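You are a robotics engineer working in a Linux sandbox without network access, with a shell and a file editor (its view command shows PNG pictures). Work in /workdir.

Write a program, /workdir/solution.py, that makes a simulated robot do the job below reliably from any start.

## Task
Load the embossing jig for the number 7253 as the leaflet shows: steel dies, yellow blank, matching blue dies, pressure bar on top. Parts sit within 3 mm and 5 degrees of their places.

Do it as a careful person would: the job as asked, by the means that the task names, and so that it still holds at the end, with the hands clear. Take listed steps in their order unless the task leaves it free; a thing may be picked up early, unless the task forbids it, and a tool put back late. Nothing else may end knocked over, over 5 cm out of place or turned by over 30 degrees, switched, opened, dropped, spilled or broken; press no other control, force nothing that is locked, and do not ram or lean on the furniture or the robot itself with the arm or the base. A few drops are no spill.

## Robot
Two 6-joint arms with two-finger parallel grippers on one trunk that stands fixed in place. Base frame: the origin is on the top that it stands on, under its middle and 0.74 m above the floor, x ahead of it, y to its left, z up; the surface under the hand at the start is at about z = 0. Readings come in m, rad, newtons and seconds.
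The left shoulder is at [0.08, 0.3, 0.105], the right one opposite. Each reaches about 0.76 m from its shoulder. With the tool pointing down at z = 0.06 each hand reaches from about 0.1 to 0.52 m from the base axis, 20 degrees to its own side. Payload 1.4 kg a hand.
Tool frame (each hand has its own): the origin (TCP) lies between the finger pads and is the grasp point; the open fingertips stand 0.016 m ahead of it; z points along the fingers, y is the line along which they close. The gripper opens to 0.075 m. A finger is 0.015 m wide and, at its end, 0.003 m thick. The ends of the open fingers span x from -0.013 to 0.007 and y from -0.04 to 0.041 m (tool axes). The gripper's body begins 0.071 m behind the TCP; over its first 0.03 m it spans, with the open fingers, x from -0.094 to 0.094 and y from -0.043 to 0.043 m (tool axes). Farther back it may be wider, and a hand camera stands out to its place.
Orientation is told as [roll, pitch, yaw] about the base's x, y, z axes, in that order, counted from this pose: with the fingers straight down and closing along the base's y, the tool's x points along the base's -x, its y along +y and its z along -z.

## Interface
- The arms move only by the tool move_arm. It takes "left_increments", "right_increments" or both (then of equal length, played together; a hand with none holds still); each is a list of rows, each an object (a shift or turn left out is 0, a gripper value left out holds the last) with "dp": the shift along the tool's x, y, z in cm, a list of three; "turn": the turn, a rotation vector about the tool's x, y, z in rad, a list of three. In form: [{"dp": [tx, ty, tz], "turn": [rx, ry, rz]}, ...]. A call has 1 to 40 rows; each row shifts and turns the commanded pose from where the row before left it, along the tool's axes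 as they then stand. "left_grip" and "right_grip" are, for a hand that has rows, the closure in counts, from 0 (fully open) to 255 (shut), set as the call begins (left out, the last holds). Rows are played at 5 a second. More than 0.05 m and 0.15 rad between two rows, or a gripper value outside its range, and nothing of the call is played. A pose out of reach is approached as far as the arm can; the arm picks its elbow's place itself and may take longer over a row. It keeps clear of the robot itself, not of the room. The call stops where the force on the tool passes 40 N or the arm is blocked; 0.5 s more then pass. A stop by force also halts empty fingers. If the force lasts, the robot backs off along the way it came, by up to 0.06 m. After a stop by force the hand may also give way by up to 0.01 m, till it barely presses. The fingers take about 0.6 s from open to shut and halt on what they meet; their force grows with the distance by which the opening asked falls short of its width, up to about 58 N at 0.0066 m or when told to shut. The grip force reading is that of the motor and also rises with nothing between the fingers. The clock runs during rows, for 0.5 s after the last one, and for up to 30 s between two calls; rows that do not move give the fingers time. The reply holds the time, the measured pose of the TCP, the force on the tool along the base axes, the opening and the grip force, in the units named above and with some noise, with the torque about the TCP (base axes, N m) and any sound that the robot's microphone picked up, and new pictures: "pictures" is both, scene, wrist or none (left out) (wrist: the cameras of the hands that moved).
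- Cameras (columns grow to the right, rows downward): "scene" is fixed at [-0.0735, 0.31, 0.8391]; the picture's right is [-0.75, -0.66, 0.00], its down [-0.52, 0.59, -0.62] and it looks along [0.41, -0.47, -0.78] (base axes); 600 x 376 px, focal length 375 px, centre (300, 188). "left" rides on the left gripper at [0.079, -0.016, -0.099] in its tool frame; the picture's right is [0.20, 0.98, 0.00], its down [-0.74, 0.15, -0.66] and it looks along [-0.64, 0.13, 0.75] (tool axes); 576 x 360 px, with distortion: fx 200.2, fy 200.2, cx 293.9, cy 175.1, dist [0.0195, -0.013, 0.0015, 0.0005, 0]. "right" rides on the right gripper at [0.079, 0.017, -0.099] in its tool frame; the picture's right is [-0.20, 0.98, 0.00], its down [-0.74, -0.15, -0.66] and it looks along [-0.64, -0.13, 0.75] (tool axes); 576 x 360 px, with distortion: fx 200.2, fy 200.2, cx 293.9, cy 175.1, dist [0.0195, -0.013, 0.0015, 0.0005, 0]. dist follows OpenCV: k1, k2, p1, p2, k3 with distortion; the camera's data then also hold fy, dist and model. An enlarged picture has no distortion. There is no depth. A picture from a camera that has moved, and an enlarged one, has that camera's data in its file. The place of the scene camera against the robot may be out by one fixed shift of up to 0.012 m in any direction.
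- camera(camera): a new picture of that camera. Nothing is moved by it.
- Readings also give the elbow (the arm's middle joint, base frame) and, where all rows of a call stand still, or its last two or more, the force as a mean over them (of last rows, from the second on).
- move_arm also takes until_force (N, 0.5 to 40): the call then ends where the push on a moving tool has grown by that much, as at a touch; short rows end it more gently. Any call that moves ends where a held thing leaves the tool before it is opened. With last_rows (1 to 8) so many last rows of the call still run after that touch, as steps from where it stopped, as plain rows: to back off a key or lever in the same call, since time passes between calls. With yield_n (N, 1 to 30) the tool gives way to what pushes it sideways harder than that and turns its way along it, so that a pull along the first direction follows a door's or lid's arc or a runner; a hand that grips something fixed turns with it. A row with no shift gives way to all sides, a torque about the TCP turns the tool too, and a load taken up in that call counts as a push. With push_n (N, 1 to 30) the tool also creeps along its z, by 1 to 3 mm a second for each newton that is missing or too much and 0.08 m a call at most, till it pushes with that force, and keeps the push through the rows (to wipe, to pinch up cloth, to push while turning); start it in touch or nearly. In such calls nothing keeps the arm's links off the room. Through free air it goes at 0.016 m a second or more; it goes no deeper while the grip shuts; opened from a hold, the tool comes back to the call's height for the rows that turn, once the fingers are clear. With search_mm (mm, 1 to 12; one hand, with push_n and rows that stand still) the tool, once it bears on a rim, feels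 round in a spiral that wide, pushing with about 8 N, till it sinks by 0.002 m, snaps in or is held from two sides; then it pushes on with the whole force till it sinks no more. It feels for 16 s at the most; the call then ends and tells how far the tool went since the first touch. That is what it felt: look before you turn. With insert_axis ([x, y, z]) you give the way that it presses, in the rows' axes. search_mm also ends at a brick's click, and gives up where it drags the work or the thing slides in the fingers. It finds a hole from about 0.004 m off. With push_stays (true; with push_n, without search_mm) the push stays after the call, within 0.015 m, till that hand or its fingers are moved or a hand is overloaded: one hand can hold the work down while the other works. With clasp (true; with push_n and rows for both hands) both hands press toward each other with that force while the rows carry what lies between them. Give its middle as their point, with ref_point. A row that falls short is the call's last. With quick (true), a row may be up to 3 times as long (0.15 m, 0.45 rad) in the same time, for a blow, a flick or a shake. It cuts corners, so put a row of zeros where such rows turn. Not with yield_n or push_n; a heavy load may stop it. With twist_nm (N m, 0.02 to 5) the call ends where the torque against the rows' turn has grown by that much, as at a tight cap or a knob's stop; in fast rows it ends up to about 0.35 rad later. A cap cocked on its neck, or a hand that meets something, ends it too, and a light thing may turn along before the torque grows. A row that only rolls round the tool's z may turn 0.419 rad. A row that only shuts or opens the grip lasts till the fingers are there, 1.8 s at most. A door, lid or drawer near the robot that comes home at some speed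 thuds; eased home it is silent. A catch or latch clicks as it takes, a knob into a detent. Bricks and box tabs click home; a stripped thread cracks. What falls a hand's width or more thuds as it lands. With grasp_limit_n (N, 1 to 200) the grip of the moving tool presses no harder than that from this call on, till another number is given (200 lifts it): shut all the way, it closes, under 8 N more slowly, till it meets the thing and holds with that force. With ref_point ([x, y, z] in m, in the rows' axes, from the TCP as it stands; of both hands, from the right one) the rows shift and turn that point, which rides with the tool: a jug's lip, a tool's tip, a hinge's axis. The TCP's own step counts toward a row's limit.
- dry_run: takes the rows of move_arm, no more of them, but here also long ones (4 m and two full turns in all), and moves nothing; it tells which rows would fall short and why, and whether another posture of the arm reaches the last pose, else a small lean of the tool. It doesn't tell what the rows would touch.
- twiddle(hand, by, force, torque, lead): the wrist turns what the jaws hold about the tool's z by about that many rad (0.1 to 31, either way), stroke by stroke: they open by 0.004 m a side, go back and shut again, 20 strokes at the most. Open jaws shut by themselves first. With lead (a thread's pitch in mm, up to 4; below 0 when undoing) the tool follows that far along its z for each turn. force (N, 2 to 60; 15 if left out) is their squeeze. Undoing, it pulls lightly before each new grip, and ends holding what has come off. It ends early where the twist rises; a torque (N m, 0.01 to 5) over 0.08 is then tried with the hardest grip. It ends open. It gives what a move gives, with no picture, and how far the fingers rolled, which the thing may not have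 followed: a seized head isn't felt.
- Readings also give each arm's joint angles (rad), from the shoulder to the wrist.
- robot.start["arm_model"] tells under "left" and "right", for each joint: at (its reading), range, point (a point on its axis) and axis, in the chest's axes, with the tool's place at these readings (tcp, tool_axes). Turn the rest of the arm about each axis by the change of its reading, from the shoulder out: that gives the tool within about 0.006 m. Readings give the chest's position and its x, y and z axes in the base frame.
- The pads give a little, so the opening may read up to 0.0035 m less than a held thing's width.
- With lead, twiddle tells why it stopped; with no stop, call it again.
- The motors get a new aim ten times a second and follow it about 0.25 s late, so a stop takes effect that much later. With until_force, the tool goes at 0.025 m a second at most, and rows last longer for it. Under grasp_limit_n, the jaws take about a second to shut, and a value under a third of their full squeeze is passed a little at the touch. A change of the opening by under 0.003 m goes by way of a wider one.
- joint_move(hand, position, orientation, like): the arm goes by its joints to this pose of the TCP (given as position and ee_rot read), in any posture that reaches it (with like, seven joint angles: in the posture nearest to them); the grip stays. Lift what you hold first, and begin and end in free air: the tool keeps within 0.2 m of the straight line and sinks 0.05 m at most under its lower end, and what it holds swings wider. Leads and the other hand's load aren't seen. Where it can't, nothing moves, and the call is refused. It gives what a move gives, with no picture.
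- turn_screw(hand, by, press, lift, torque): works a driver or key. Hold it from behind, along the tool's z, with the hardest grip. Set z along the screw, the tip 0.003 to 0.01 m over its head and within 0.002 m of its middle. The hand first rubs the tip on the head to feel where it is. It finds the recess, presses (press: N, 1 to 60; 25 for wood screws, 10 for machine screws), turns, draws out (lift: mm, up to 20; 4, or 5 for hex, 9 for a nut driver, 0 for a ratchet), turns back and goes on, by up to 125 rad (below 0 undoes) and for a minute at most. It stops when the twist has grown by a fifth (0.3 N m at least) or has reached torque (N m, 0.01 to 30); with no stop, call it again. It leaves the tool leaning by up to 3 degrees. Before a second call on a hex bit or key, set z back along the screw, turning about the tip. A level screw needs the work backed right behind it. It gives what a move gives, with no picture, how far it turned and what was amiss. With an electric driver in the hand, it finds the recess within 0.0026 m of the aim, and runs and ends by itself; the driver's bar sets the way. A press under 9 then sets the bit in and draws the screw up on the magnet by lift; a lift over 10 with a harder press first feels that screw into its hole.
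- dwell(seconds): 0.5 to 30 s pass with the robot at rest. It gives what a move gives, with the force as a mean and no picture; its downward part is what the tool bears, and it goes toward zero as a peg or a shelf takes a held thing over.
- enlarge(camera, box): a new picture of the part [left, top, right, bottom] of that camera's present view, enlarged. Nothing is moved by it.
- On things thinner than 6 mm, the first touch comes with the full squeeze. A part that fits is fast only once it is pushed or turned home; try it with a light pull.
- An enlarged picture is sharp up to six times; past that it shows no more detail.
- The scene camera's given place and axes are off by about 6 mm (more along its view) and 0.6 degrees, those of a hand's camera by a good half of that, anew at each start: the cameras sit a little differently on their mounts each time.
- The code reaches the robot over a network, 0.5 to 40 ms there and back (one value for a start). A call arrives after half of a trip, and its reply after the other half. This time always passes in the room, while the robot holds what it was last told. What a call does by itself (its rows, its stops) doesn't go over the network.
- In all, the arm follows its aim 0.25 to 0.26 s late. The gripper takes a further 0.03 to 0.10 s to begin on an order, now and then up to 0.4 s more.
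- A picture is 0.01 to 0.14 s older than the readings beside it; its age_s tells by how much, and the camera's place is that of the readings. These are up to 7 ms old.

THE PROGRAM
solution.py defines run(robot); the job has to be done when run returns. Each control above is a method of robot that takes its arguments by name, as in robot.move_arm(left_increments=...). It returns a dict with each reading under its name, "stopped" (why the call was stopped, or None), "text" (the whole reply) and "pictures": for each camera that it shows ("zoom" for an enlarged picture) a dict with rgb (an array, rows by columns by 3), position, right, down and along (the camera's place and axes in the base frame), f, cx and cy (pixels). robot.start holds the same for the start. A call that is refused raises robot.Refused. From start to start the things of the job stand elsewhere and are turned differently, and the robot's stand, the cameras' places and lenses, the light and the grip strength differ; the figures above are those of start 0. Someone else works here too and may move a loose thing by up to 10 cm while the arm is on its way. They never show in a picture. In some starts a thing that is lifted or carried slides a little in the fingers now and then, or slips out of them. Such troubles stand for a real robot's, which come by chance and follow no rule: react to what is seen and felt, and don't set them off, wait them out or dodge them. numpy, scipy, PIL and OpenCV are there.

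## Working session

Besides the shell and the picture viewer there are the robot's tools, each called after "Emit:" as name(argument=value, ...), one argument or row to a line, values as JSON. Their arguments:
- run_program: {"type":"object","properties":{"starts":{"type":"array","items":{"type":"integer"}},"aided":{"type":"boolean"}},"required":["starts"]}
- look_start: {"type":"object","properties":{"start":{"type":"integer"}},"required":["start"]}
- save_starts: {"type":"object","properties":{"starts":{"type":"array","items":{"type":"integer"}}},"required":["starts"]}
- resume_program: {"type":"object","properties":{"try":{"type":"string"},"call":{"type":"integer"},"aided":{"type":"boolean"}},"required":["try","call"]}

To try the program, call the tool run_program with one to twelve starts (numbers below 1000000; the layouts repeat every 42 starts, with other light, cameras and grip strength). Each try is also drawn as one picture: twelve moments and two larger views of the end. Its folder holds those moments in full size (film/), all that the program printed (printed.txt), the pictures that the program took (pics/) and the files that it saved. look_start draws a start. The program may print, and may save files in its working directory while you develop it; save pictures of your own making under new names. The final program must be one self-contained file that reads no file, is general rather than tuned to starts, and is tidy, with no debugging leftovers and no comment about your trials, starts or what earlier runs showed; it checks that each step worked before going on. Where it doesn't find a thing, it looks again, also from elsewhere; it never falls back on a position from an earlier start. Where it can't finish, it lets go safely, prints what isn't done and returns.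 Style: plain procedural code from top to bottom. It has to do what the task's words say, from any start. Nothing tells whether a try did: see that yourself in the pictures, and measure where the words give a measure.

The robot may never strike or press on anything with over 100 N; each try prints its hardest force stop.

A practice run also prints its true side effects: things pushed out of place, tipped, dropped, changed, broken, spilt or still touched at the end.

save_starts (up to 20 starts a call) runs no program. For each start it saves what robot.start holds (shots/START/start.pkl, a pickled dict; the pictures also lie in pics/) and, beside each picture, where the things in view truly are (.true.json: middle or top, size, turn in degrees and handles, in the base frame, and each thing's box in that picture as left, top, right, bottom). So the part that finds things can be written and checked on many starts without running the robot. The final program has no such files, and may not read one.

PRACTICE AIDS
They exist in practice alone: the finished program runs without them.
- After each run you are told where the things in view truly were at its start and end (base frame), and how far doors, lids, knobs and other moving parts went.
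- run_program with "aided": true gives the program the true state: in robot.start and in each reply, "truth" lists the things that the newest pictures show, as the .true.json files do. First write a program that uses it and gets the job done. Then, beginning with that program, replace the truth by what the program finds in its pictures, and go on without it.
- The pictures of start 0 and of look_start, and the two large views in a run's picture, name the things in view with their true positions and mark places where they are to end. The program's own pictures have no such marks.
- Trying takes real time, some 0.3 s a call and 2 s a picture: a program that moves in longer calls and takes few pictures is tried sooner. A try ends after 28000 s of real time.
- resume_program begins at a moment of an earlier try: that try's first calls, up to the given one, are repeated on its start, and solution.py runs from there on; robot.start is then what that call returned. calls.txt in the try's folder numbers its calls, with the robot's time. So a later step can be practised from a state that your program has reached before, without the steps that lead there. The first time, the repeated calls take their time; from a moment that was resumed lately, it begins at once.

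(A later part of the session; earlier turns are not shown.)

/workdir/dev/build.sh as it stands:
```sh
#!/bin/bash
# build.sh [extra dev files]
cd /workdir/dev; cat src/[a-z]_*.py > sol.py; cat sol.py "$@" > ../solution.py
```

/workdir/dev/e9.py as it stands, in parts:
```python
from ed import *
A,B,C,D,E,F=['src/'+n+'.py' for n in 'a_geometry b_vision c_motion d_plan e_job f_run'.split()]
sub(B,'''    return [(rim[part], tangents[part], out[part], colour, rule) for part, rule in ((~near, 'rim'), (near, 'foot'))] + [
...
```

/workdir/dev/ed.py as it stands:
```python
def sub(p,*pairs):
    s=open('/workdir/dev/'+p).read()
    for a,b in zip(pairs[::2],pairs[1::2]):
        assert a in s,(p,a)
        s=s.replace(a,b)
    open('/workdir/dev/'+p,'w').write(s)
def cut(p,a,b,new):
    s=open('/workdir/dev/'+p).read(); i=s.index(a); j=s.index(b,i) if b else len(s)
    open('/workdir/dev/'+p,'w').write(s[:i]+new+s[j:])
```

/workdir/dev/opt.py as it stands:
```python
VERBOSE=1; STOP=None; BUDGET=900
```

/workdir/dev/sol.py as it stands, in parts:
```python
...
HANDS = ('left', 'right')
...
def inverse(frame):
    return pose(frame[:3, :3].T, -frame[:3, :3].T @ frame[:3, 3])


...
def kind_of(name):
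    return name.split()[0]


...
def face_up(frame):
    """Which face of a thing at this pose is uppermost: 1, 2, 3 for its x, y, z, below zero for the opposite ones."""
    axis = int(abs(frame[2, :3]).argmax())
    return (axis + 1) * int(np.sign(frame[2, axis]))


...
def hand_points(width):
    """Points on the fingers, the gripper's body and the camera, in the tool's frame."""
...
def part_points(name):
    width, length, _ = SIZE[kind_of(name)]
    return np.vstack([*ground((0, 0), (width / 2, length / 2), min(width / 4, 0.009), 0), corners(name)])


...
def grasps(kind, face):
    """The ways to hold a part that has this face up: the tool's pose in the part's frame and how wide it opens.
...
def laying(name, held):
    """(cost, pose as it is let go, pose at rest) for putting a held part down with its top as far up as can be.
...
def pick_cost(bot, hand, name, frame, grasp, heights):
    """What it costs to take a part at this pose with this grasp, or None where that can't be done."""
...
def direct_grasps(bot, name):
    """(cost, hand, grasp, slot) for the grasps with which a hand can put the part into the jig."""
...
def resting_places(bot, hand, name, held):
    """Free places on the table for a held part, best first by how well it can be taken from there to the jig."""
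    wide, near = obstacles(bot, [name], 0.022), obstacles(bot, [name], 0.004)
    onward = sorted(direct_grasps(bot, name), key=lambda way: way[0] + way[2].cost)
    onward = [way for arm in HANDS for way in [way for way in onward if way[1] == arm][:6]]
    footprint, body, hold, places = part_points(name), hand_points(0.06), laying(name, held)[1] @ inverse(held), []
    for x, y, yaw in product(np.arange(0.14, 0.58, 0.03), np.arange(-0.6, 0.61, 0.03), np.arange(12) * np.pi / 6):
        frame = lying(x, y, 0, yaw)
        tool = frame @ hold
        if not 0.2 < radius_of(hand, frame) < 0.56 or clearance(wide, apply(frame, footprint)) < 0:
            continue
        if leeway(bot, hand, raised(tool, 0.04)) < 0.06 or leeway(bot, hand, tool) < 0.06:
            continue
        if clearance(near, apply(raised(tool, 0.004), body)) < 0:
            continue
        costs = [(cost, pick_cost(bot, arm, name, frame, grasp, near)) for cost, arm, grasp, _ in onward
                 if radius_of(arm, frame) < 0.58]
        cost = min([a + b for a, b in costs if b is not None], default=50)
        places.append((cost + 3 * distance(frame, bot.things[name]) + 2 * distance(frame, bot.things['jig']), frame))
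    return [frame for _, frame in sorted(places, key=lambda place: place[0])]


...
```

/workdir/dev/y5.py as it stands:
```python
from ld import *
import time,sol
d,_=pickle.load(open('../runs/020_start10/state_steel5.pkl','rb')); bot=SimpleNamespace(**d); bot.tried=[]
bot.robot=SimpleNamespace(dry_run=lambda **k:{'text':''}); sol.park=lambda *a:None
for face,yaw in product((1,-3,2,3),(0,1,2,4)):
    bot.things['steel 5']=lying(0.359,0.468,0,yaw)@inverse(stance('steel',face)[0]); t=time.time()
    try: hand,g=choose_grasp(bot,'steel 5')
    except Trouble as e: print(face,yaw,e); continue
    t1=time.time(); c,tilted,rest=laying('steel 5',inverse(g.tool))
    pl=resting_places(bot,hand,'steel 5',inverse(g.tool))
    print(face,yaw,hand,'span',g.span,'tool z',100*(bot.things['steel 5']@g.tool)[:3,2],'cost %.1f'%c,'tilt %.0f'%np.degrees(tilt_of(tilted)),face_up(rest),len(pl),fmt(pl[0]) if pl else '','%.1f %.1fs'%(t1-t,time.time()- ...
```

```bash
cd /workdir/dev; cat > e10.py <<'E'
from ed import *
A,B,C,D,E,F=['src/'+n+'.py' for n in 'a_geometry b_vision c_motion d_plan e_job f_run'.split()]
sub(D,'''    onward = sorted(direct_grasps(bot, name), key=lambda way: way[0] + way[2].cost)
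    onward = [way for arm in HANDS for way in [way for way in onward if way[1] == arm][:6]]
    footprint, body, hold, places = part_points(name), hand_points(0.06), laying(name, held)[1] @ inverse(held), []
''','''    _, tilted, rest = laying(name, held)
    onward = direct_grasps(bot, name) if face_up(rest) == 3 else [
        (laying(name, inverse(grasp.tool))[0], arm, grasp, None)
        for arm, grasp in product(HANDS, grasps(kind_of(name), face_up(rest)))]
    onward.sort(key=lambda way: way[0] + way[2].cost)
    onward = [way for arm in HANDS for way in [way for way in onward if way[1] == arm][:6]]
    footprint, body, hold, places = part_points(name), hand_points(0.06), tilted @ inverse(held), []
''','''pick_cost(bot, arm, name, frame, grasp, near)) for''','''pick_cost(bot, arm, name, frame @ rest, grasp, near)) for''','default=50)','default=90)')
E
python3 e10.py; ./build.sh dbg.py opt.py; python3 y5.py | sed -n 5,8p
```

```text
-3 0 left span 0.068 tool z [ 69.5   0.  -71.9] cost 18.3 tilt 95 -1 174 [350. 450.   0.] r[-0.  0.] y-60.0 0.5 0.9s
-3 1 left span 0.032 tool z [   0.    0. -100.] cost 30.0 tilt 180 -3 546 [350. 450.   0.] r[-0.  0.] y150.0 0.5 1.5s
-3 2 left span 0.032 tool z [   0.    0. -100.] cost 30.0 tilt 180 -3 546 [350. 450.   0.] r[-0.  0.] y150.0 0.4 1.5s
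-3 4 left span 0.032 tool z [   0.    0. -100.] cost 30.0 tilt 180 -3 546 [350. 450.   0.] r[-0.  0.] y-30.0 0.5 1.5s
```

Emit:
run_program(
  starts=[4,5,7,10,11,15,16,17,20,21],
  aided=true,
)

```text
start 4: the program ran to its end; ended at 658 s after 587 calls; force stops 0; side effects: none; picture: runs/021_start4/film.png
truly, at the start (base frame, m): embossing jig middle [0.265, -0.329, 0.036], turned 75.0 degrees; plate blank middle [0.466, -0.223, 0.019], turned -106.0 degrees; pressure bar middle [0.449, -0.552, 0.007], turned -91.0 degrees; steel die middle [0.555, -0.055, 0.008], turned 148.0 degrees; steel die middle [0.385, 0.062, 0.008], turned -155.0 degrees; steel die middle [0.163, -0.101, 0.008], turned -152.0 degrees; steel die middle [0.356, -0.05, 0.008], turned 83.0 degrees; nylon die middle [0.539, -0.624, 0.007], turned 55.0 degrees; nylon die middle [0.11, -0.495, 0.007], turned 128.0 degrees; nylon die middle [0.532, -0.395, 0.007], turned 96.0 degrees; nylon die middle [0.368, -0.758, 0.007], turned -10.0 degrees; printing screen middle [0.405, 0.39, 0.01], turned -87.0 degrees; wooden batten middle [0.466, -0.223, 0.009], turned -106.0 degrees; reflective tape roll middle [0.62, 0.25, 0.013], turned -180.0 degrees; embossing leaflet middle [0.679, -0.33, 0.133], turned -90.0 degrees; reflective tape roll middle [0.61, 0.13, 0.013], turned -180.0 degrees
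truly, at the end (base frame, m): embossing jig middle [0.265, -0.329, 0.036], turned 75.0 degrees; plate blank middle [0.266, -0.329, 0.037], turned 75.0 degrees; pressure bar middle [0.265, -0.329, 0.059], turned 75.0 degrees; steel die middle [0.246, -0.402, 0.029], turned 75.0 degrees; steel die middle [0.259, -0.353, 0.029], turned 75.0 degrees; steel die middle [0.271, -0.305, 0.029], turned 75.0 degrees; steel die middle [0.284, -0.256, 0.029], turned 75.0 degrees; nylon die middle [0.246, -0.402, 0.045], turned 75.0 degrees; nylon die middle [0.259, -0.353, 0.045], turned 75.0 degrees; nylon die middle [0.272, -0.305, 0.045], turned 75.0 degrees; nylon die middle [0.284, -0.256, 0.045], turned 75.0 degrees; printing screen middle [0.405, 0.39, 0.01], turned -87.0 degrees
[147] The steel 2 does not lie where it was seen.
[587] The jig is loaded.

start 5: the program ran to its end; ended at 777 s after 717 calls; force stops 0; side effects: none; picture: runs/021_start5/film.png
truly, at the start (base frame, m): embossing jig middle [0.345, -0.03, 0.036], turned -90.0 degrees; plate blank middle [0.475, 0.113, 0.019], turned -69.0 degrees; pressure bar middle [0.497, -0.144, 0.007], turned -113.0 degrees; steel die middle [0.437, 0.304, 0.008], turned -175.0 degrees; steel die middle [0.34, 0.182, 0.008], turned 144.0 degrees; steel die middle [0.233, 0.022, 0.008], turned 77.0 degrees; steel die middle [0.233, 0.326, 0.008], turned 17.0 degrees; nylon die middle [0.229, -0.054, 0.007], turned -77.0 degrees; nylon die middle [0.4, -0.382, 0.007], turned -38.0 degrees; nylon die middle [0.299, -0.418, 0.007], turned -81.0 degrees; nylon die middle [0.25, -0.158, 0.007], turned 4.0 degrees; wooden batten middle [0.475, 0.113, 0.009], turned -69.0 degrees; reflective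 tape roll middle [0.61, 0.43, 0.013], turned -180.0 degrees; reflective tape roll middle [0.62, -0.46, 0.013], turned 180.0 degrees; reflective tape roll middle [0.71, 0.38, 0.013], turned 180.0 degrees; reflective tape roll middle [0.62, 0.55, 0.013], turned -180.0 degrees
truly, at the end (base frame, m): embossing jig middle [0.345, -0.03, 0.036], turned -90.0 degrees; plate blank middle [0.345, -0.031, 0.037], turned -90.0 degrees; pressure bar middle [0.345, -0.03, 0.059], turned -90.0 degrees; steel die middle [0.345, 0.045, 0.029], turned -90.0 degrees; steel die middle [0.345, -0.005, 0.029], turned -90.0 degrees; steel die middle [0.345, -0.055, 0.029], turned -90.0 degrees; steel die middle [0.345, -0.105, 0.029], turned -90.0 degrees; nylon die middle [0.345, 0.045, 0.045], turned -90.0 degrees; nylon die middle [0.345, -0.005, 0.045], turned -90.0 degrees; nylon die middle [0.345, -0.055, 0.045], turned -90.0 degrees; nylon die middle [0.345, -0.105, 0.045], turned -90.0 degrees; printing screen middle [0.405, 0.69, 0.01], turned -87.0 degrees
[93] The left arm was stopped: stopped in row 8 (left hand): the held thing left the tool; the commanded pose is now the measured one.
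[94] The steel 7 has slipped out of the fingers.
[318] The steel 3 has turned too far in the fingers.
[717] The jig is loaded.

start 7: the program ran to its end; ended at 700 s after 623 calls; force stops 0; side effects: none; picture: runs/021_start7/film.png
truly, at the start (base frame, m): embossing jig middle [0.239, -0.156, 0.036], turned -88.0 degrees; plate blank middle [0.463, 0.089, 0.019], turned -79.0 degrees; pressure bar middle [0.474, -0.305, 0.007], turned 111.0 degrees; steel die middle [0.369, -0.056, 0.008], turned -95.0 degrees; steel die middle [0.276, 0.293, 0.008], turned 9.0 degrees; steel die middle [0.363, -0.26, 0.008], turned -131.0 degrees; steel die middle [0.544, 0.015, 0.008], turned -12.0 degrees; nylon die middle [0.423, -0.517, 0.007], turned -110.0 degrees; nylon die middle [0.314, -0.378, 0.007], turned -161.0 degrees; nylon die middle [0.354, -0.123, 0.007], turned -78.0 degrees; nylon die middle [0.222, -0.409, 0.007], turned -28.0 degrees; reflective tape roll middle [0.61, 0.33, 0.013], turned -180.0 degrees; wooden batten middle [0.463, 0.089, 0.009], turned -79.0 degrees; reflective tape roll middle [0.62, 0.45, 0.013], turned -180.0 degrees; printing screen middle [0.405, 0.59, 0.01], turned -87.0 degrees; embossing leaflet middle [0.679, -0.13, 0.133], turned -90.0 degrees
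truly, at the end (base frame, m): embossing jig middle [0.239, -0.156, 0.036], turned -88.0 degrees; plate blank middle [0.239, -0.157, 0.037], turned -89.0 degrees; pressure bar middle [0.239, -0.156, 0.059], turned -88.0 degrees; steel die middle [0.237, -0.081, 0.029], turned -88.0 degrees; steel die middle [0.238, -0.131, 0.029], turned -88.0 degrees; steel die middle [0.24, -0.181, 0.029], turned -89.0 degrees; steel die middle [0.241, -0.231, 0.029], turned -88.0 degrees; nylon die middle [0.236, -0.081, 0.045], turned -88.0 degrees; nylon die middle [0.238, -0.131, 0.045], turned -88.0 degrees; nylon die middle [0.239, -0.181, 0.045], turned -88.0 degrees; nylon die middle [0.241, -0.231, 0.045], turned -88.0 degrees; printing screen middle [0.405, 0.59, 0.01], turned -87.0 degrees
[623] The jig is loaded.

start 10: the program ran to its end; ended at 698 s after 663 calls; force stops 0; side effects: none; picture: runs/021_start10/film.png
truly, at the start (base frame, m): embossing jig middle [0.301, 0.243, 0.036], turned 73.0 degrees; plate blank middle [0.539, 0.086, 0.019], turned -132.0 degrees; pressure bar middle [0.261, -0.113, 0.007], turned 41.0 degrees; steel die middle [0.492, 0.393, 0.008], turned 133.0 degrees; steel die middle [0.529, 0.228, 0.008], turned -59.0 degrees; steel die middle [0.356, 0.497, 0.008], turned 120.0 degrees; steel die middle [0.688, 0.311, 0.008], turned 76.0 degrees; nylon die middle [0.408, 0.088, 0.007], turned 47.0 degrees; nylon die middle [0.135, 0.09, 0.007], turned 60.0 degrees; nylon die middle [0.119, -0.14, 0.007], turned 104.0 degrees; nylon die middle [0.214, 0.006, 0.007], turned 107.0 degrees; reflective tape roll middle [0.255, -0.339, 0.013], turned 135.0 degrees; reflective tape roll middle [0.361,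 -0.375, 0.013], turned 135.0 degrees; reflective tape roll middle [0.449, -0.315, 0.013], turned 135.0 degrees; reflective tape roll middle [0.269, -0.453, 0.013], turned 135.0 degrees; reflective tape roll middle [0.17, -0.41, 0.013], turned 135.0 degrees
truly, at the end (base frame, m): embossing jig middle [0.301, 0.243, 0.036], turned 73.0 degrees; plate blank middle [0.301, 0.242, 0.037], turned -107.0 degrees; pressure bar middle [0.301, 0.243, 0.059], turned -107.0 degrees; steel die middle [0.279, 0.17, 0.029], turned 73.0 degrees; steel die middle [0.293, 0.218, 0.029], turned 73.0 degrees; steel die middle [0.308, 0.267, 0.029], turned 73.0 degrees; steel die middle [0.322, 0.315, 0.029], turned 73.0 degrees; nylon die middle [0.279, 0.171, 0.045], turned 73.0 degrees; nylon die middle [0.293, 0.219, 0.045], turned 74.0 degrees; nylon die middle [0.308, 0.267, 0.045], turned 74.0 degrees; nylon die middle [0.322, 0.314, 0.045], turned 73.0 degrees; reflective tape roll middle [0.17, -0.41, 0.013], turned 135.0 degrees; reflective tape roll middle [0.269, -0.453, 0.013], turned 135.0 degrees; reflective tape roll middle [0.255, -0.339, 0.013], turned 135.0 degrees; reflective tape roll middle [0.361, -0.375, 0.013], turned 135.0 degrees; reflective tape roll middle [0.449, -0.315, 0.013], turned 135.0 degrees
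[96] The left arm was stopped: stopped in row 11 (left hand): the held thing left the tool; the commanded pose is now the measured one.
[97] The steel 7 has slipped out of the fingers.
[107] The steel 7 does not lie where it was seen.
[663] The jig is loaded.

start 11: the program ran to its end; ended at 349 s after 287 calls; force stops 0; side effects: none; picture: runs/021_start11/film.png
truly, at the start (base frame, m): embossing jig middle [0.457, 0.219, 0.036], turned 48.0 degrees; plate blank middle [0.515, 0.126, 0.019], turned -139.0 degrees; pressure bar middle [0.308, -0.045, 0.007], turned -102.0 degrees; steel die middle [0.252, 0.273, 0.008], turned -147.0 degrees; steel die middle [0.378, 0.299, 0.008], turned 129.0 degrees; steel die middle [0.732, 0.216, 0.008], turned 52.0 degrees; steel die middle [0.284, 0.395, 0.008], turned -32.0 degrees; nylon die middle [0.092, 0.078, 0.007], turned -32.0 degrees; nylon die middle [0.203, -0.216, 0.007], turned -115.0 degrees; nylon die middle [0.266, 0.095, 0.007], turned -86.0 degrees; nylon die middle [0.202, 0.039, 0.007], turned -114.0 degrees; reflective tape roll middle [0.255, -0.339, 0.013], turned 135.0 degrees; reflective tape roll middle [0.361, -0.375, 0.013], turned 135.0 degrees; reflective tape roll middle [0.449, -0.315, 0.013], turned 135.0 degrees; reflective tape roll middle [0.269, -0.453, 0.013], turned 135.0 degrees; reflective tape roll middle [0.17, -0.41, 0.013], turned 135.0 degrees
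truly, at the end (base frame, m): embossing jig middle [0.457, 0.219, 0.036], turned 48.0 degrees; plate blank middle [0.515, 0.126, 0.019], turned -139.0 degrees; pressure bar middle [0.308, -0.045, 0.007], turned -102.0 degrees; steel die middle [0.406, 0.164, 0.029], turned 48.0 degrees; steel die middle [0.44, 0.2, 0.029], turned 48.0 degrees; steel die middle [0.732, 0.216, 0.008], turned 52.0 degrees; steel die middle [0.284, 0.395, 0.008], turned -32.0 degrees; nylon die middle [0.092, 0.078, 0.007], turned -32.0 degrees; nylon die middle [0.203, -0.216, 0.007], turned -115.0 degrees; nylon die middle [0.266, 0.095, 0.007], turned -86.0 degrees; nylon die middle [0.202, 0.039, 0.007], turned -114.0 degrees; reflective tape roll middle [0.269, -0.453, 0.013], turned 135.0 degrees; reflective tape roll middle [0.255, -0.339, 0.013], turned 135.0 degrees; reflective tape roll middle [0.361, -0.375, 0.013], turned 135.0 degrees; reflective tape roll middle [0.449, -0.315, 0.013], turned 135.0 degrees
[234] No hand can take the steel 5 where it lies.
[250] No hand can take the steel 5 where it lies.
[253] No hand can take the steel 5 where it lies.
[256] No hand can take the steel 5 where it lies.
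[259] No hand can take the steel 5 where it lies.
[262] No hand can take the steel 5 where it lies.
[265] No hand can take the steel 5 where it lies.
[268] No hand can take the steel 5 where it lies.
[271] No hand can take the steel 5 where it lies.
[274] No hand can take the steel 5 where it lies.
[277] No hand can take the steel 5 where it lies.
[280] No hand can take the steel 5 where it lies.
[283] No hand can take the steel 5 where it lies.
[286] No hand can take the steel 5 where it lies.
[287] Not done: steel 5, steel 3, blank, blue 7, blue 2, blue 5, blue 3, bar.

start 15: the program ran to its end; ended at 601 s after 542 calls; force stops 0; side effects: none; picture: runs/021_start15/film.png
truly, at the start (base frame, m): embossing jig middle [0.289, -0.162, 0.036], turned -167.0 degrees; plate blank middle [0.538, -0.055, 0.019], turned -88.0 degrees; pressure bar middle [0.467, -0.254, 0.007], turned -90.0 degrees; steel die middle [0.364, 0.197, 0.008], turned -34.0 degrees; steel die middle [0.151, 0.117, 0.008], turned 124.0 degrees; steel die middle [0.198, 0.007, 0.008], turned 32.0 degrees; steel die middle [0.398, -0.028, 0.008], turned 76.0 degrees; nylon die middle [0.52, -0.33, 0.007], turned 164.0 degrees; nylon die middle [0.299, -0.425, 0.007], turned 106.0 degrees; nylon die middle [0.386, -0.52, 0.007], turned -158.0 degrees; nylon die middle [0.332, -0.331, 0.007], turned -140.0 degrees; reflective tape roll middle [0.61, 0.33, 0.013], turned -180.0 degrees; reflective tape roll middle [0.62, 0.45, 0.013], turned -180.0 degrees; wooden batten middle [0.538, -0.055, 0.009], turned -88.0 degrees; printing screen middle [0.405, 0.59, 0.01], turned -87.0 degrees; embossing leaflet middle [0.679, -0.13, 0.133], turned -90.0 degrees
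truly, at the end (base frame, m): embossing jig middle [0.289, -0.162, 0.036], turned -166.0 degrees; plate blank middle [0.289, -0.162, 0.037], turned -167.0 degrees; pressure bar middle [0.289, -0.162, 0.059], turned -166.0 degrees; steel die middle [0.362, -0.145, 0.029], turned -166.0 degrees; steel die middle [0.313, -0.156, 0.029], turned -167.0 degrees; steel die middle [0.265, -0.168, 0.029], turned -166.0 degrees; steel die middle [0.216, -0.18, 0.029], turned -167.0 degrees; nylon die middle [0.362, -0.145, 0.045], turned -167.0 degrees; nylon die middle [0.313, -0.156, 0.045], turned -166.0 degrees; nylon die middle [0.265, -0.168, 0.045], turned -167.0 degrees; nylon die middle [0.216, -0.18, 0.045], turned -167.0 degrees; printing screen middle [0.405, 0.59, 0.01], turned -87.0 degrees
[542] The jig is loaded.

start 16: the program ran to its end; ended at 854 s after 815 calls; force stops 0; side effects: none; picture: runs/021_start16/film.png
truly, at the start (base frame, m): embossing jig middle [0.336, -0.131, 0.036], turned -45.0 degrees; plate blank middle [0.325, 0.1, 0.019], turned -41.0 degrees; pressure bar middle [0.539, -0.101, 0.007], turned -40.0 degrees; steel die middle [0.188, 0.213, 0.008], turned 12.0 degrees; steel die middle [0.174, 0.013, 0.008], turned -49.0 degrees; steel die middle [0.1, 0.046, 0.008], turned 81.0 degrees; steel die middle [0.361, -0.033, 0.008], turned -129.0 degrees; nylon die middle [0.373, -0.311, 0.007], turned 63.0 degrees; nylon die middle [0.269, -0.303, 0.007], turned -151.0 degrees; nylon die middle [0.569, -0.246, 0.007], turned 93.0 degrees; nylon die middle [0.394, -0.438, 0.007], turned -12.0 degrees; reflective tape roll middle [0.198, 0.382, 0.013], turned -135.0 degrees; reflective tape roll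 middle [0.304, 0.417, 0.013], turned -135.0 degrees; embossing leaflet middle [0.531, 0.114, 0.133], turned -46.0 degrees; reflective tape roll middle [0.226, 0.509, 0.013], turned -135.0 degrees; reflective tape roll middle [0.12, 0.474, 0.013], turned -135.0 degrees
truly, at the end (base frame, m): embossing jig middle [0.336, -0.131, 0.036], turned -45.0 degrees; plate blank middle [0.337, -0.131, 0.037], turned -45.0 degrees; pressure bar middle [0.336, -0.131, 0.059], turned -45.0 degrees; steel die middle [0.283, -0.078, 0.029], turned -45.0 degrees; steel die middle [0.318, -0.113, 0.029], turned -45.0 degrees; steel die middle [0.354, -0.148, 0.029], turned -45.0 degrees; steel die middle [0.389, -0.184, 0.029], turned -45.0 degrees; nylon die middle [0.283, -0.078, 0.045], turned -45.0 degrees; nylon die middle [0.318, -0.113, 0.045], turned -45.0 degrees; nylon die middle [0.354, -0.148, 0.045], turned -45.0 degrees; nylon die middle [0.389, -0.184, 0.045], turned -45.0 degrees; reflective tape roll middle [0.12, 0.474, 0.013], turned -135.0 degrees; reflective tape roll middle [0.198, 0.382, 0.013], turned -135.0 degrees; reflective tape roll middle [0.226, 0.509, 0.013], turned -135.0 degrees; reflective tape roll middle [0.304, 0.417, 0.013], turned -135.0 degrees; wooden batten middle [0.325, 0.1, 0.009], turned -41.0 degrees
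[403] The blank does not find its way over the pins.
[815] The jig is loaded.

start 17: the program ran to its end; ended at 878 s after 789 calls; force stops 0; side effects: none; picture: runs/021_start17/film.png
truly, at the start (base frame, m): embossing jig middle [0.339, 0.276, 0.036], turned 118.0 degrees; plate blank middle [0.601, 0.192, 0.019], turned -115.0 degrees; pressure bar middle [0.328, -0.123, 0.007], turned -147.0 degrees; steel die middle [0.519, 0.382, 0.008], turned 135.0 degrees; steel die middle [0.437, 0.458, 0.008], turned 126.0 degrees; steel die middle [0.528, 0.304, 0.008], turned -57.0 degrees; steel die middle [0.64, 0.381, 0.008], turned 14.0 degrees; nylon die middle [0.221, 0.135, 0.007], turned 100.0 degrees; nylon die middle [0.207, -0.07, 0.007], turned 142.0 degrees; nylon die middle [0.266, 0.062, 0.007], turned -66.0 degrees; nylon die middle [0.076, 0.121, 0.007], turned -135.0 degrees; reflective tape roll middle [0.255, -0.339, 0.013], turned 135.0 degrees; reflective tape roll middle [0.361, -0.375, 0.013], turned 135.0 degrees; reflective tape roll middle [0.449, -0.315, 0.013], turned 135.0 degrees; reflective tape roll middle [0.269, -0.453, 0.013], turned 135.0 degrees; reflective tape roll middle [0.17, -0.41, 0.013], turned 135.0 degrees
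truly, at the end (base frame, m): embossing jig middle [0.339, 0.276, 0.036], turned 118.0 degrees; plate blank middle [0.339, 0.275, 0.037], turned -63.0 degrees; pressure bar middle [0.34, 0.275, 0.059], turned -62.0 degrees; steel die middle [0.374, 0.209, 0.029], turned 117.0 degrees; steel die middle [0.351, 0.254, 0.029], turned 118.0 degrees; steel die middle [0.328, 0.298, 0.029], turned 118.0 degrees; steel die middle [0.305, 0.343, 0.029], turned 117.0 degrees; nylon die middle [0.374, 0.209, 0.045], turned 118.0 degrees; nylon die middle [0.351, 0.254, 0.045], turned 118.0 degrees; nylon die middle [0.328, 0.298, 0.045], turned 118.0 degrees; nylon die middle [0.305, 0.342, 0.045], turned 118.0 degrees; reflective tape roll middle [0.17, -0.41, 0.013], turned 135.0 degrees; reflective tape roll middle [0.269, -0.453, 0.013], turned 135.0 degrees; reflective tape roll middle [0.255, -0.339, 0.013], turned 135.0 degrees; reflective tape roll middle [0.361, -0.375, 0.013], turned 135.0 degrees
[15] The left camera has not seen its fingertips; its place is taken as given.
[349] The fingers have not got down beside the blank.
[525] The right arm was stopped: stopped in row 7 (right hand): the arm was blocked; the commanded pose is now the measured one.
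[529] The right arm was stopped: stopped in row 7 (right hand): the arm was blocked; the commanded pose is now the measured one.
[634] The right arm was stopped: stopped in row 17 (right hand): the arm was blocked; the commanded pose is now the measured one.
[635] The right arm was stopped: stopped in row 7 (right hand): the arm was blocked; the commanded pose is now the measured one.
[636] The right arm was stopped: stopped in row 7 (right hand): the arm was blocked; the commanded pose is now the measured one.
[637] The right arm was stopped: stopped in row 5 (right hand): the arm was blocked; the commanded pose is now the measured one.
[638] The right arm was stopped: stopped in row 5 (right hand): the arm was blocked; the commanded pose is now the measured one.
[789] The jig is loaded.

start 20: the program ran to its end; ended at 1038 s after 901 calls; force stops 0; side effects: none; picture: runs/021_start20/film.png
truly, at the start (base frame, m): embossing jig middle [0.345, -0.03, 0.036], turned -90.0 degrees; plate blank middle [0.485, 0.13, 0.019], turned -90.0 degrees; pressure bar middle [0.465, -0.186, 0.007], turned -105.0 degrees; steel die middle [0.194, 0.012, 0.008], turned -78.0 degrees; steel die middle [0.297, 0.264, 0.008], turned 40.0 degrees; steel die middle [0.43, 0.117, 0.008], turned -172.0 degrees; steel die middle [0.224, 0.368, 0.008], turned -111.0 degrees; nylon die middle [0.181, -0.276, 0.007], turned -113.0 degrees; nylon die middle [0.321, -0.452, 0.007], turned 0.0 degrees; nylon die middle [0.203, -0.117, 0.007], turned -161.0 degrees; nylon die middle [0.34, -0.308, 0.007], turned -150.0 degrees; wooden batten middle [0.485, 0.13, 0.009], turned -90.0 degrees; reflective tape roll middle [0.61, 0.43, 0.013], turned -180.0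 degrees; reflective tape roll middle [0.62, -0.46, 0.013], turned 180.0 degrees; reflective tape roll middle [0.71, 0.38, 0.013], turned 180.0 degrees; reflective tape roll middle [0.62, 0.55, 0.013], turned -180.0 degrees
truly, at the end (base frame, m): embossing jig middle [0.345, -0.03, 0.036], turned -90.0 degrees; plate blank middle [0.345, -0.03, 0.037], turned -90.0 degrees; pressure bar middle [0.465, -0.186, 0.007], turned -105.0 degrees; steel die middle [0.345, 0.045, 0.029], turned -90.0 degrees; steel die middle [0.345, -0.005, 0.029], turned -90.0 degrees; steel die middle [0.345, -0.055, 0.029], turned -90.0 degrees; steel die middle [0.345, -0.105, 0.029], turned -90.0 degrees; nylon die middle [0.345, 0.045, 0.045], turned -90.0 degrees; nylon die middle [0.345, -0.005, 0.045], turned -90.0 degrees; nylon die middle [0.345, -0.055, 0.045], turned -90.0 degrees; nylon die middle [0.34, -0.308, 0.007], turned -150.0 degrees; wooden batten middle [0.485, 0.13, 0.009], turned -90.0 degrees; embossing leaflet middle [0.655, -0.024, 0.133], turned -96.0 degrees; printing screen middle [0.405, 0.69, 0.01], turned -87.0 degrees
[103] The left arm was stopped: stopped in row 10 (left hand): the held thing left the tool; the commanded pose is now the measured one.
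[104] The steel 7 has slipped out of the fingers.
[212] The left arm was stopped: stopped in row 11 (left hand): the held thing left the tool; the commanded pose is now the measured one.
[213] The steel 2 has slipped out of the fingers.
[234] The left arm was stopped: stopped in row 11 (left hand): the held thing left the tool; the commanded pose is now the measured one.
[235] The steel 2 has slipped out of the fingers.
[293] The fingers have not got down beside the steel 2.
[393] The steel 5 has slipped out of the fingers.
[513] The left arm was stopped: stopped in row 13 (left hand): the held thing left the tool; the commanded pose is now the measured one.
[514] The blank has slipped out of the fingers.
[541] The fingers have not got down beside the blank.
[564] The fingers have not got down beside the blank.
[586] The fingers have not got down beside the blank.
[611] The fingers have not got down beside the blank.
[635] The fingers have not got down beside the blank.
[659] The fingers have missed the blank.

start 21: the program ran to its end; ended at 220 s after 159 calls; force stops 0; side effects: none; picture: runs/021_start21/film.png
truly, at the start (base frame, m): embossing jig middle [0.327, 0.209, 0.036], turned -152.0 degrees; plate blank middle [0.578, 0.203, 0.019], turned -142.0 degrees; pressure bar middle [0.408, -0.01, 0.007], turned -163.0 degrees; steel die middle [0.739, 0.216, 0.008], turned 90.0 degrees; steel die middle [0.435, 0.403, 0.008], turned -164.0 degrees; steel die middle [0.536, 0.295, 0.008], turned 102.0 degrees; steel die middle [0.686, 0.456, 0.008], turned 116.0 degrees; nylon die middle [0.075, 0.049, 0.007], turned -124.0 degrees; nylon die middle [0.145, -0.211, 0.007], turned 83.0 degrees; nylon die middle [0.208, 0.04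, 0.007], turned 33.0 degrees; nylon die middle [0.1, 0.139, 0.007], turned 59.0 degrees; reflective tape roll middle [0.255, -0.339, 0.013], turned 135.0 degrees; reflective tape roll middle [0.361, -0.375, 0.013], turned 135.0 degrees; reflective tape roll middle [0.449, -0.315, 0.013], turned 135.0 degrees; reflective tape roll middle [0.269, -0.453, 0.013], turned 135.0 degrees; reflective tape roll middle [0.17, -0.41, 0.013], turned 135.0 degrees
truly, at the end (base frame, m): embossing jig middle [0.327, 0.209, 0.036], turned -152.0 degrees; plate blank middle [0.578, 0.203, 0.019], turned -142.0 degrees; pressure bar middle [0.408, -0.01, 0.007], turned -163.0 degrees; steel die middle [0.739, 0.216, 0.008], turned 90.0 degrees; steel die middle [0.435, 0.403, 0.008], turned -164.0 degrees; steel die middle [0.536, 0.295, 0.008], turned 102.0 degrees; steel die middle [0.686, 0.456, 0.008], turned 116.0 degrees; nylon die middle [0.075, 0.049, 0.007], turned -124.0 degrees; nylon die middle [0.145, -0.211, 0.007], turned 83.0 degrees; nylon die middle [0.208, 0.04, 0.007], turned 33.0 degrees; nylon die middle [0.1, 0.139, 0.007], turned 59.0 degrees; reflective tape roll middle [0.17, -0.41, 0.013], turned 135.0 degrees; reflective tape roll middle [0.269, -0.453, 0.013], turned 135.0 degrees; reflective tape roll middle [0.255, -0.339, 0.013], turned 135.0 degrees; reflective tape roll middle [0.361, -0.375, 0.013], turned 135.0 degrees
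[119] No hand can take the steel 7 where it lies.
[122] No hand can take the steel 7 where it lies.
[125] No hand can take the steel 7 where it lies.
[128] No hand can take the steel 7 where it lies.
[131] No hand can take the steel 7 where it lies.
[134] No hand can take the steel 7 where it lies.
[137] No hand can take the steel 7 where it lies.
[140] No hand can take the steel 7 where it lies.
[143] No hand can take the steel 7 where it lies.
[146] No hand can take the steel 7 where it lies.
[149] No hand can take the steel 7 where it lies.
[152] No hand can take the steel 7 where it lies.
[155] No hand can take the steel 7 where it lies.
[158] No hand can take the steel 7 where it lies.
[159] Not done: steel 7, steel 2, steel 5, steel 3, blank, blue 7, blue 2, blue 5, blue 3, bar.
```

```bash
cd /workdir/runs; grep -v ' both' 021_start20/dbg.txt | sed -n '/LOAD steel 2/,/LOAD blue 7/p' | cut -c1-170 | grep -v 'MOVE' | sed 's/r\[-0.  0.\] //' | head -100
```

```text
[165  291] === LOAD steel 2 call 165
[166  293] GRASP steel 2 left cost 0.0 span 32 z-axis [   0.    0. -100.] at [291.6 261.1   0. ] r[ 0. -0.] y41.0
[168  297]  sight [298.2 264.    0.8] r[-0. -0.] y40.7 TRUE[297 264 z0 y40 t0] tool [-8.5  3.9 61.4] q0.89
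[174  302]  sight [298.6 263.9   0.1] r[ 0. -0.] y40.7 TRUE[297 264 z0 y40 t0] tool [ 0.   2.3 37.2] q0.87
[179  305]  sight [299.3 263.8  -0.5] r[ 0. -0.] y40.6 TRUE[297 264 z0 y40 t0] tool [-0.3  2.9 20.5] q0.83
[182  310]  held [-3.   0.4 19.3] n [   1.    0. -100.] True w31.2
[185  321]  held [-2.9  0.4 21.7] n [   1.    0. -100.] True w31.2
[194  332]  aside
[195  333] GRASP steel 2 left cost 0.4 span 32 z-axis [  0.   17.4 -98.5] at [290.6 239.3   0. ] r[-0. -0.] y-30.0
[197  339]  sight [288.9 241.1   0.1] r[-0. -0.] y-29.6 TRUE[288 241 z0 y-30 t0] tool [ 1.  -4.9 59.4] q0.87
[203  343]  sight [288.6 240.4   0.4] r[-0. -0.] y-29.7 TRUE[288 241 z0 y-30 t0] tool [ 0.9 -2.4 36.3] q0.80
[208  346]  sight [288.4 239.3   0.1] r[-0. -0.] y-29.8 TRUE[288 241 z0 y-30 t0] tool [-1.1 -3.  19.4] q0.66
[211  350]  held [-0.3  0.5 19.9] n [-16.  -0. -99.] True w31.4
[212  353] !! The left arm was stopped: stopped in row 11 (left hand): the held thing left the tool; the commanded pose is now the measured one.
[213  354] !! The steel 2 has slipped out of the fingers.
[216  359]  NEAR left steel 2 [315.4 210.6   0.4] r[ 0.4 -0.3] y-40.6 tilt 1 TRUE[313 209 z0 y-41 t0] q0.90
[217  361] GRASP steel 2 left cost 0.0 span 32 z-axis [   0.    0. -100.] at [315.4 210.6   0.4] r[ 0.4 -0.3] y-40.6
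[219  363]  sight [314.3 208.8  -0.2] r[ 0. -0.] y-40.6 TRUE[313 209 z0 y-41 t0] tool [ 0.1  4.1 58.4] q0.90
[225  369]  sight [313.8 207.4   0. ] r[-0. -0.] y-40.8 TRUE[313 209 z0 y-41 t0] tool [ 0.3 -0.5 36.9] q0.86
[230  373]  sight [313.7 207.3  -0. ] r[-0. -0.] y-40.9 TRUE[313 209 z0 y-41 t0] tool [-0.1 -1.9 18.8] q0.83
[233  378]  held [-2.5  0.3 19.4] n [   1.   -0. -100.] True w31.3
[234  381] !! The left arm was stopped: stopped in row 11 (left hand): the held thing left the tool; the commanded pose is now the measured one.
[235  382] !! The steel 2 has slipped out of the fingers.
[238  387]  NEAR left steel 2 [350.8 183.2   0.2] r[ 0.5 -1.1] y10.2 tilt 1 TRUE[348 182 z0 y10 t0] q0.88
[239  388] GRASP steel 2 left cost 0.2 span 32 z-axis [  0.   17.4 -98.5] at [350.8 183.2   0.2] r[ 0.5 -1.1] y10.2
[241  394]  sight [350.2 181.2   0.5] r[-0. -0.] y9.9 TRUE[348 182 z0 y10 t0] tool [ 0.3  0.6 62.2] q0.87
[247  399]  sight [351.  182.5   0.1] r[-0. -0.] y10.2 TRUE[348 182 z0 y10 t0] tool [-0.3 -1.9 39.2] q0.84
[252  403]  sight [351.  181.8  -0.6] r[-0. -0.] y10.1 TRUE[348 182 z0 y10 t0] tool [ 0.6  0.1 20.7] q0.85
[254  406]  sight [351.3 181.9  -0.5] r[-0. -0.] y10.0 TRUE[348 182 z0 y10 t0] tool [ 0.5  0.2 20.5] q0.85
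[257  411]  held [-2.8  0.3 19.1] n [ 17.  -0. -99.] True w31.2
[260  422]  held [-2.8  0.3 19.2] n [ 17.  -0. -99.] True w31.2
[269  433]  aside
[272  443] GRASP steel 2 right cost 0.4 span 32 z-axis [  0.   17.4 -98.5] at [260.7 149.5   0. ] r[-0. -0.] y-30.1
[274  449]  sight [262.7 154.7   1.3] r[-0. -0.] y-29.8 TRUE[256 152 z0 y-30 t0] tool [ 3.2 -3.4 62.6] q0.89
[281  455]  sight [263.7 155.5   1.5] r[-0. -0.] y-29.8 TRUE[256 152 z0 y-30 t0] tool [-1.2 -0.6 43.3] q0.81
[287  460]  sight [264.6 155.4   1. ] r[-0. -0.] y-29.8 TRUE[256 152 z0 y-30 t0] tool [-1.4 -0.2 24.7] q0.82
[290  463]  sight [265.5 155.    0.7] r[-0. -0.] y-30.0 TRUE[256 152 z0 y-30 t0] tool [-1.1 -2.7 24.4] q0.77
[293  465]  sight [265.7 154.5   0.8] r[-0. -0.] y-30.0 TRUE[256 152 z0 y-30 t0] tool [-0.7 -0.3 23.7] q0.77
[293  465] !! The fingers have not got down beside the steel 2.
[295  468] GRASP steel 2 right cost 1.5 span 32 z-axis [  0.   34.2 -94. ] at [265.7 154.5   0.8] r[-0. -0.] y-30.0
[297  471]  sight [263.5 154.9   1.6] r[-0. -0.] y-29.9 TRUE[256 152 z0 y-30 t0] tool [ 2.  -0.8 58.6] q0.93
[303  476]  sight [263.1 155.4   0.8] r[-0. -0.] y-29.9 TRUE[256 152 z0 y-30 t0] tool [ 0.5 -3.9 36.9] q0.82
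[308  480]  sight [263.1 156.1   0.6] r[-0. -0.] y-29.8 TRUE[256 152 z0 y-30 t0] tool [-0.1 -5.5 20.4] q0.75
[310  481]  sight [263.2 155.7   0.5] r[-0. -0.] y-29.8 TRUE[256 152 z0 y-30 t0] tool [-0.1 -4.9 18.2] q0.74
[313  486]  held [ 1.4 -0.4 17.1] n [-34.  -0. -94.] True w31.4
[341  527] SEATED steel 2 [ 0.   0.6 -0.4] r[0.5 0.1] y0.1 q0.95 jig [349.4 -30.2   5.7] r[-0.3  0. ] y-89.7 TRUE[345 -30 z0 y-90 t0]
[341  527] === LOAD steel 5 call 341
[343  534] GRASP steel 5 left cost 2.0 span 68 z-axis [   0.    0. -100.] at [425.  119.5   0. ] r[0. 0.] y-171.6
[345  540]  sight [432.1 117.9  -0.9] r[ 0. -0.] y-172.2 TRUE[430 117 z0 y-172 t0] tool [11.8 -2.2 63. ] q0.88
[352  547]  sight [432.4 119.6  -0.8] r[0. 0.] y-172.1 TRUE[430 117 z0 y-172 t0] tool [ 1.8  1.8 38.2] q0.78
[357  552]  sight [433.4 119.8  -1.4] r[0. 0.] y-171.9 TRUE[430 117 z0 y-172 t0] tool [ 2.5 -0.4 19.2] q0.69
[360  557]  held [-4.3  0.3 17.9] n [   2.   -0. -100.] True w67.5
[363  569]  held [-3.6  0.  17.2] n [  -1.   -0. -100.] True w67.5
[372  582]  aside
[374  589] GRASP steel 5 right cost 0.0 span 32 z-axis [   0.    0. -100.] at [230.3  28.9   0. ] y-120.0
[376  596]  sight [228.5  35.7   0.6] y-119.4 TRUE[226 32 z0 y-120 t0] tool [ 1.4  6.9 64.1] q0.89
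[383  603]  sight [228.5  35.7   0.4] y-119.2 TRUE[226 32 z0 y-120 t0] tool [-0.2 -1.9 37.3] q0.84
[388  608]  sight [229.4  35.4  -0. ] y-119.3 TRUE[226 32 z0 y-120 t0] tool [ 0.4 -2.4 21.6] q0.82
[390  610]  sight [229.4  35.4   0.2] y-119.3 TRUE[226 32 z0 y-120 t0] tool [ 1.4 -2.4 17.2] q0.86
[393  615] !! The steel 5 has slipped out of the fingers.
[397  623]  NEAR right steel 5 [227.8  33.2   0.7] r[-0.7  0.3] y-119.5 tilt 1 TRUE[225 31 z0 y-120 t0] q0.89
[398  624] GRASP steel 5 right cost 0.4 span 32 z-axis [  0.   17.4 -98.5] at [227.8  33.2   0.7] r[-0.7  0.3] y-119.5
[400  627]  sight [227.7  33.9   0.3] y-119.0 TRUE[225 31 z0 y-120 t0] tool [-0.4 -4.3 61.5] q0.91
[406  633]  sight [227.8  33.8  -0.1] y-119.2 TRUE[225 31 z0 y-120 t0] tool [-0.2 -4.  37.6] q0.78
[411  638]  sight [228.6  33.7  -0.2] y-119.3 TRUE[225 31 z0 y-120 t0] tool [-0.5 -4.4 19.6] q0.76
[414  644]  held [-0.2 -0.2 18.2] n [-18.  -0. -98.] True w31.4
[441  686] SEATED steel 5 [ 0.4  0.7 -0.6] r[0.7 0.4] y0.1 q0.93 jig [348.9 -30.2   4.8] r[-0.1  0.1] y-89.7 TRUE[345 -30 z0 y-90 t0]
[441  686] === LOAD steel 3 call 441
[443  691] GRASP steel 3 left cost 1.5 span 32 z-axis [  0.   34.2 -94. ] at [216.8 363.2   0. ] r[0. 0.] y-110.1
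[445  696]  sight [223.  365.9   0.7] r[0. 0.] y-110.9 TRUE[224 368 z0 y-111 t0] tool [  6.9 -10.1  58.5] q0.84
[451  700]  sight [222.7 366.3   0.7] r[0. 0.] y-110.9 TRUE[224 368 z0 y-111 t0] tool [ 0.8 -4.3 35.9] q0.70
[456  703]  sight [222.9 366.5   0.4] r[0. 0.] y-110.9 TRUE[224 368 z0 y-111 t0] tool [-0.4 -4.8 19.5] q0.69
[458  705]  sight [222.7 366.4   0.3] r[0. 0.] y-110.9 TRUE[224 368 z0 y-111 t0] tool [-0.4 -4.5 17.1] q0.66
[461  710]  held [ 1.9  0.2 17.7] n [-35.  -0. -94.] True w31.3
[490  754] SEATED steel 3 [ 0.1 -0.4  0.1] r[0.3 0.3] y-0.0 q0.91 jig [350.4 -28.5   5.1] r[0.1 0.1] y-89.5 TRUE[345 -30 z0 y-90 t0]
[490  754] === LOAD blank call 490
[491  755] GRASP blank left cost 0.4 span 45 z-axis [  0.   17.4 -98.5] at [481.8 131.4  18. ] y-179.5
[493  759]  sight [486.7 133.1  17.8] r[0. 0.] y-179.6 TRUE[485 130 z18 y-90 t0] tool [  6.3 -81.   84.5] q0.82
[495  762]  sight [486.1 130.7  17.1] r[0. 0.] y-179.8 TRUE[485 130 z18 y-90 t0] tool [  0.8 -59.9  48.5] q1.00
[500  765]  sight [486.6 131.4  17.2] r[0. 0.] y-179.9 TRUE[485 130 z18 y-90 t0] tool [  0.1 -52.8  29.2] q1.00
[505  769]  sight [486.9 131.7  16.5] r[0. 0.] y-179.8 TRUE[485 130 z18 y-90 t0] tool [  0.1 -53.1  14.3] q1.00
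[507  770]  sight [487.  131.6  16.5] r[0. 0.] y-179.8 TRUE[485 130 z18 y-90 t0] tool [  0.2 -53.1  12.4] q1.00
[509  772]  sight [487.2 132.2  16.9] r[0. 0.] y-179.8 TRUE[485 130 z18 y-90 t0] tool [  0.3 -53.1   9.5] q1.00
[512  777]  held [-50.5  -0.1  18.5] n [-17.   1. -99.] True w44.0
[513  779] !! The left arm was stopped: stopped in row 13 (left hand): the held thing left the tool; the commanded pose is now the measured one.
[514  780] !! The blank has slipped out of the fingers.
[518  785]  NEAR left blank [441.9  71.   -0.7] r[-0.6  0.6] y2.1 tilt 1 TRUE[439 70 z0 y-88 t0] q1.00
[521  791] GRASP blank right cost 8.5 span 45 z-axis [  0.   34.2 -94. ] at [441.9  71.   -0.7] r[-0.6  0.6] y2.1
[524  800]  sight [442.   71.3  -0.7] y2.6 TRUE[439 70 z0 y-88 t0] tool [  8.7 -98.3  84.1] q1.00
[526  802]  sight [442.9  71.5  -0.9] y2.5 TRUE[439 70 z0 y-88 t0] tool [  3.5 -54.2  49.7] q0.99
[532  806]  sight [442.8  71.   -0.8] y2.5 TRUE[439 70 z0 y-88 t0] tool [  0.9 -53.8  29.1] q0.97
[537  810]  sight [443.2  70.4  -0.9] y2.5 TRUE[439 70 z0 y-88 t0] tool [ -0.3 -54.1  14.2] q0.96
[539  813]  sight [443.4  70.   -1.1] y2.5 TRUE[439 70 z0 y-88 t0] tool [ -0.3 -54.1  14.2] q0.97
[541  814]  sight [444.4  69.3  -1.1] y2.3 TRUE[439 70 z0 y-88 t0] tool [ -0.3 -54.2  14. ] q0.96
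[541  814] !! The fingers have not got down beside the blank.
[543  816] GRASP blank right cost 0.4 span 45 z-axis [  0.   17.4 -98.5] at [444.4  69.3  -1.1] y2.3
[545  819]  sight [442.7  69.8  -1. ] y2.5 TRUE[439 70 z0 y-88 t0] tool [  1.4 -82.3  88.3] q1.00
[547  822]  sight [442.3  70.6  -0.5] y2.5 TRUE[439 70 z0 y-88 t0] tool [  0.6 -55.8  44.6] q0.99
[552  826]  sight [442.6  70.7  -0.7] y2.6 TRUE[439 70 z0 y-88 t0] tool [  4.7 -49.5  35.5] q1.00
[558  830]  sight [443.5  69.7  -0.5] y2.5 TRUE[439 70 z0 y-88 t0] tool [  5.3 -48.4  19.9] q0.97
```

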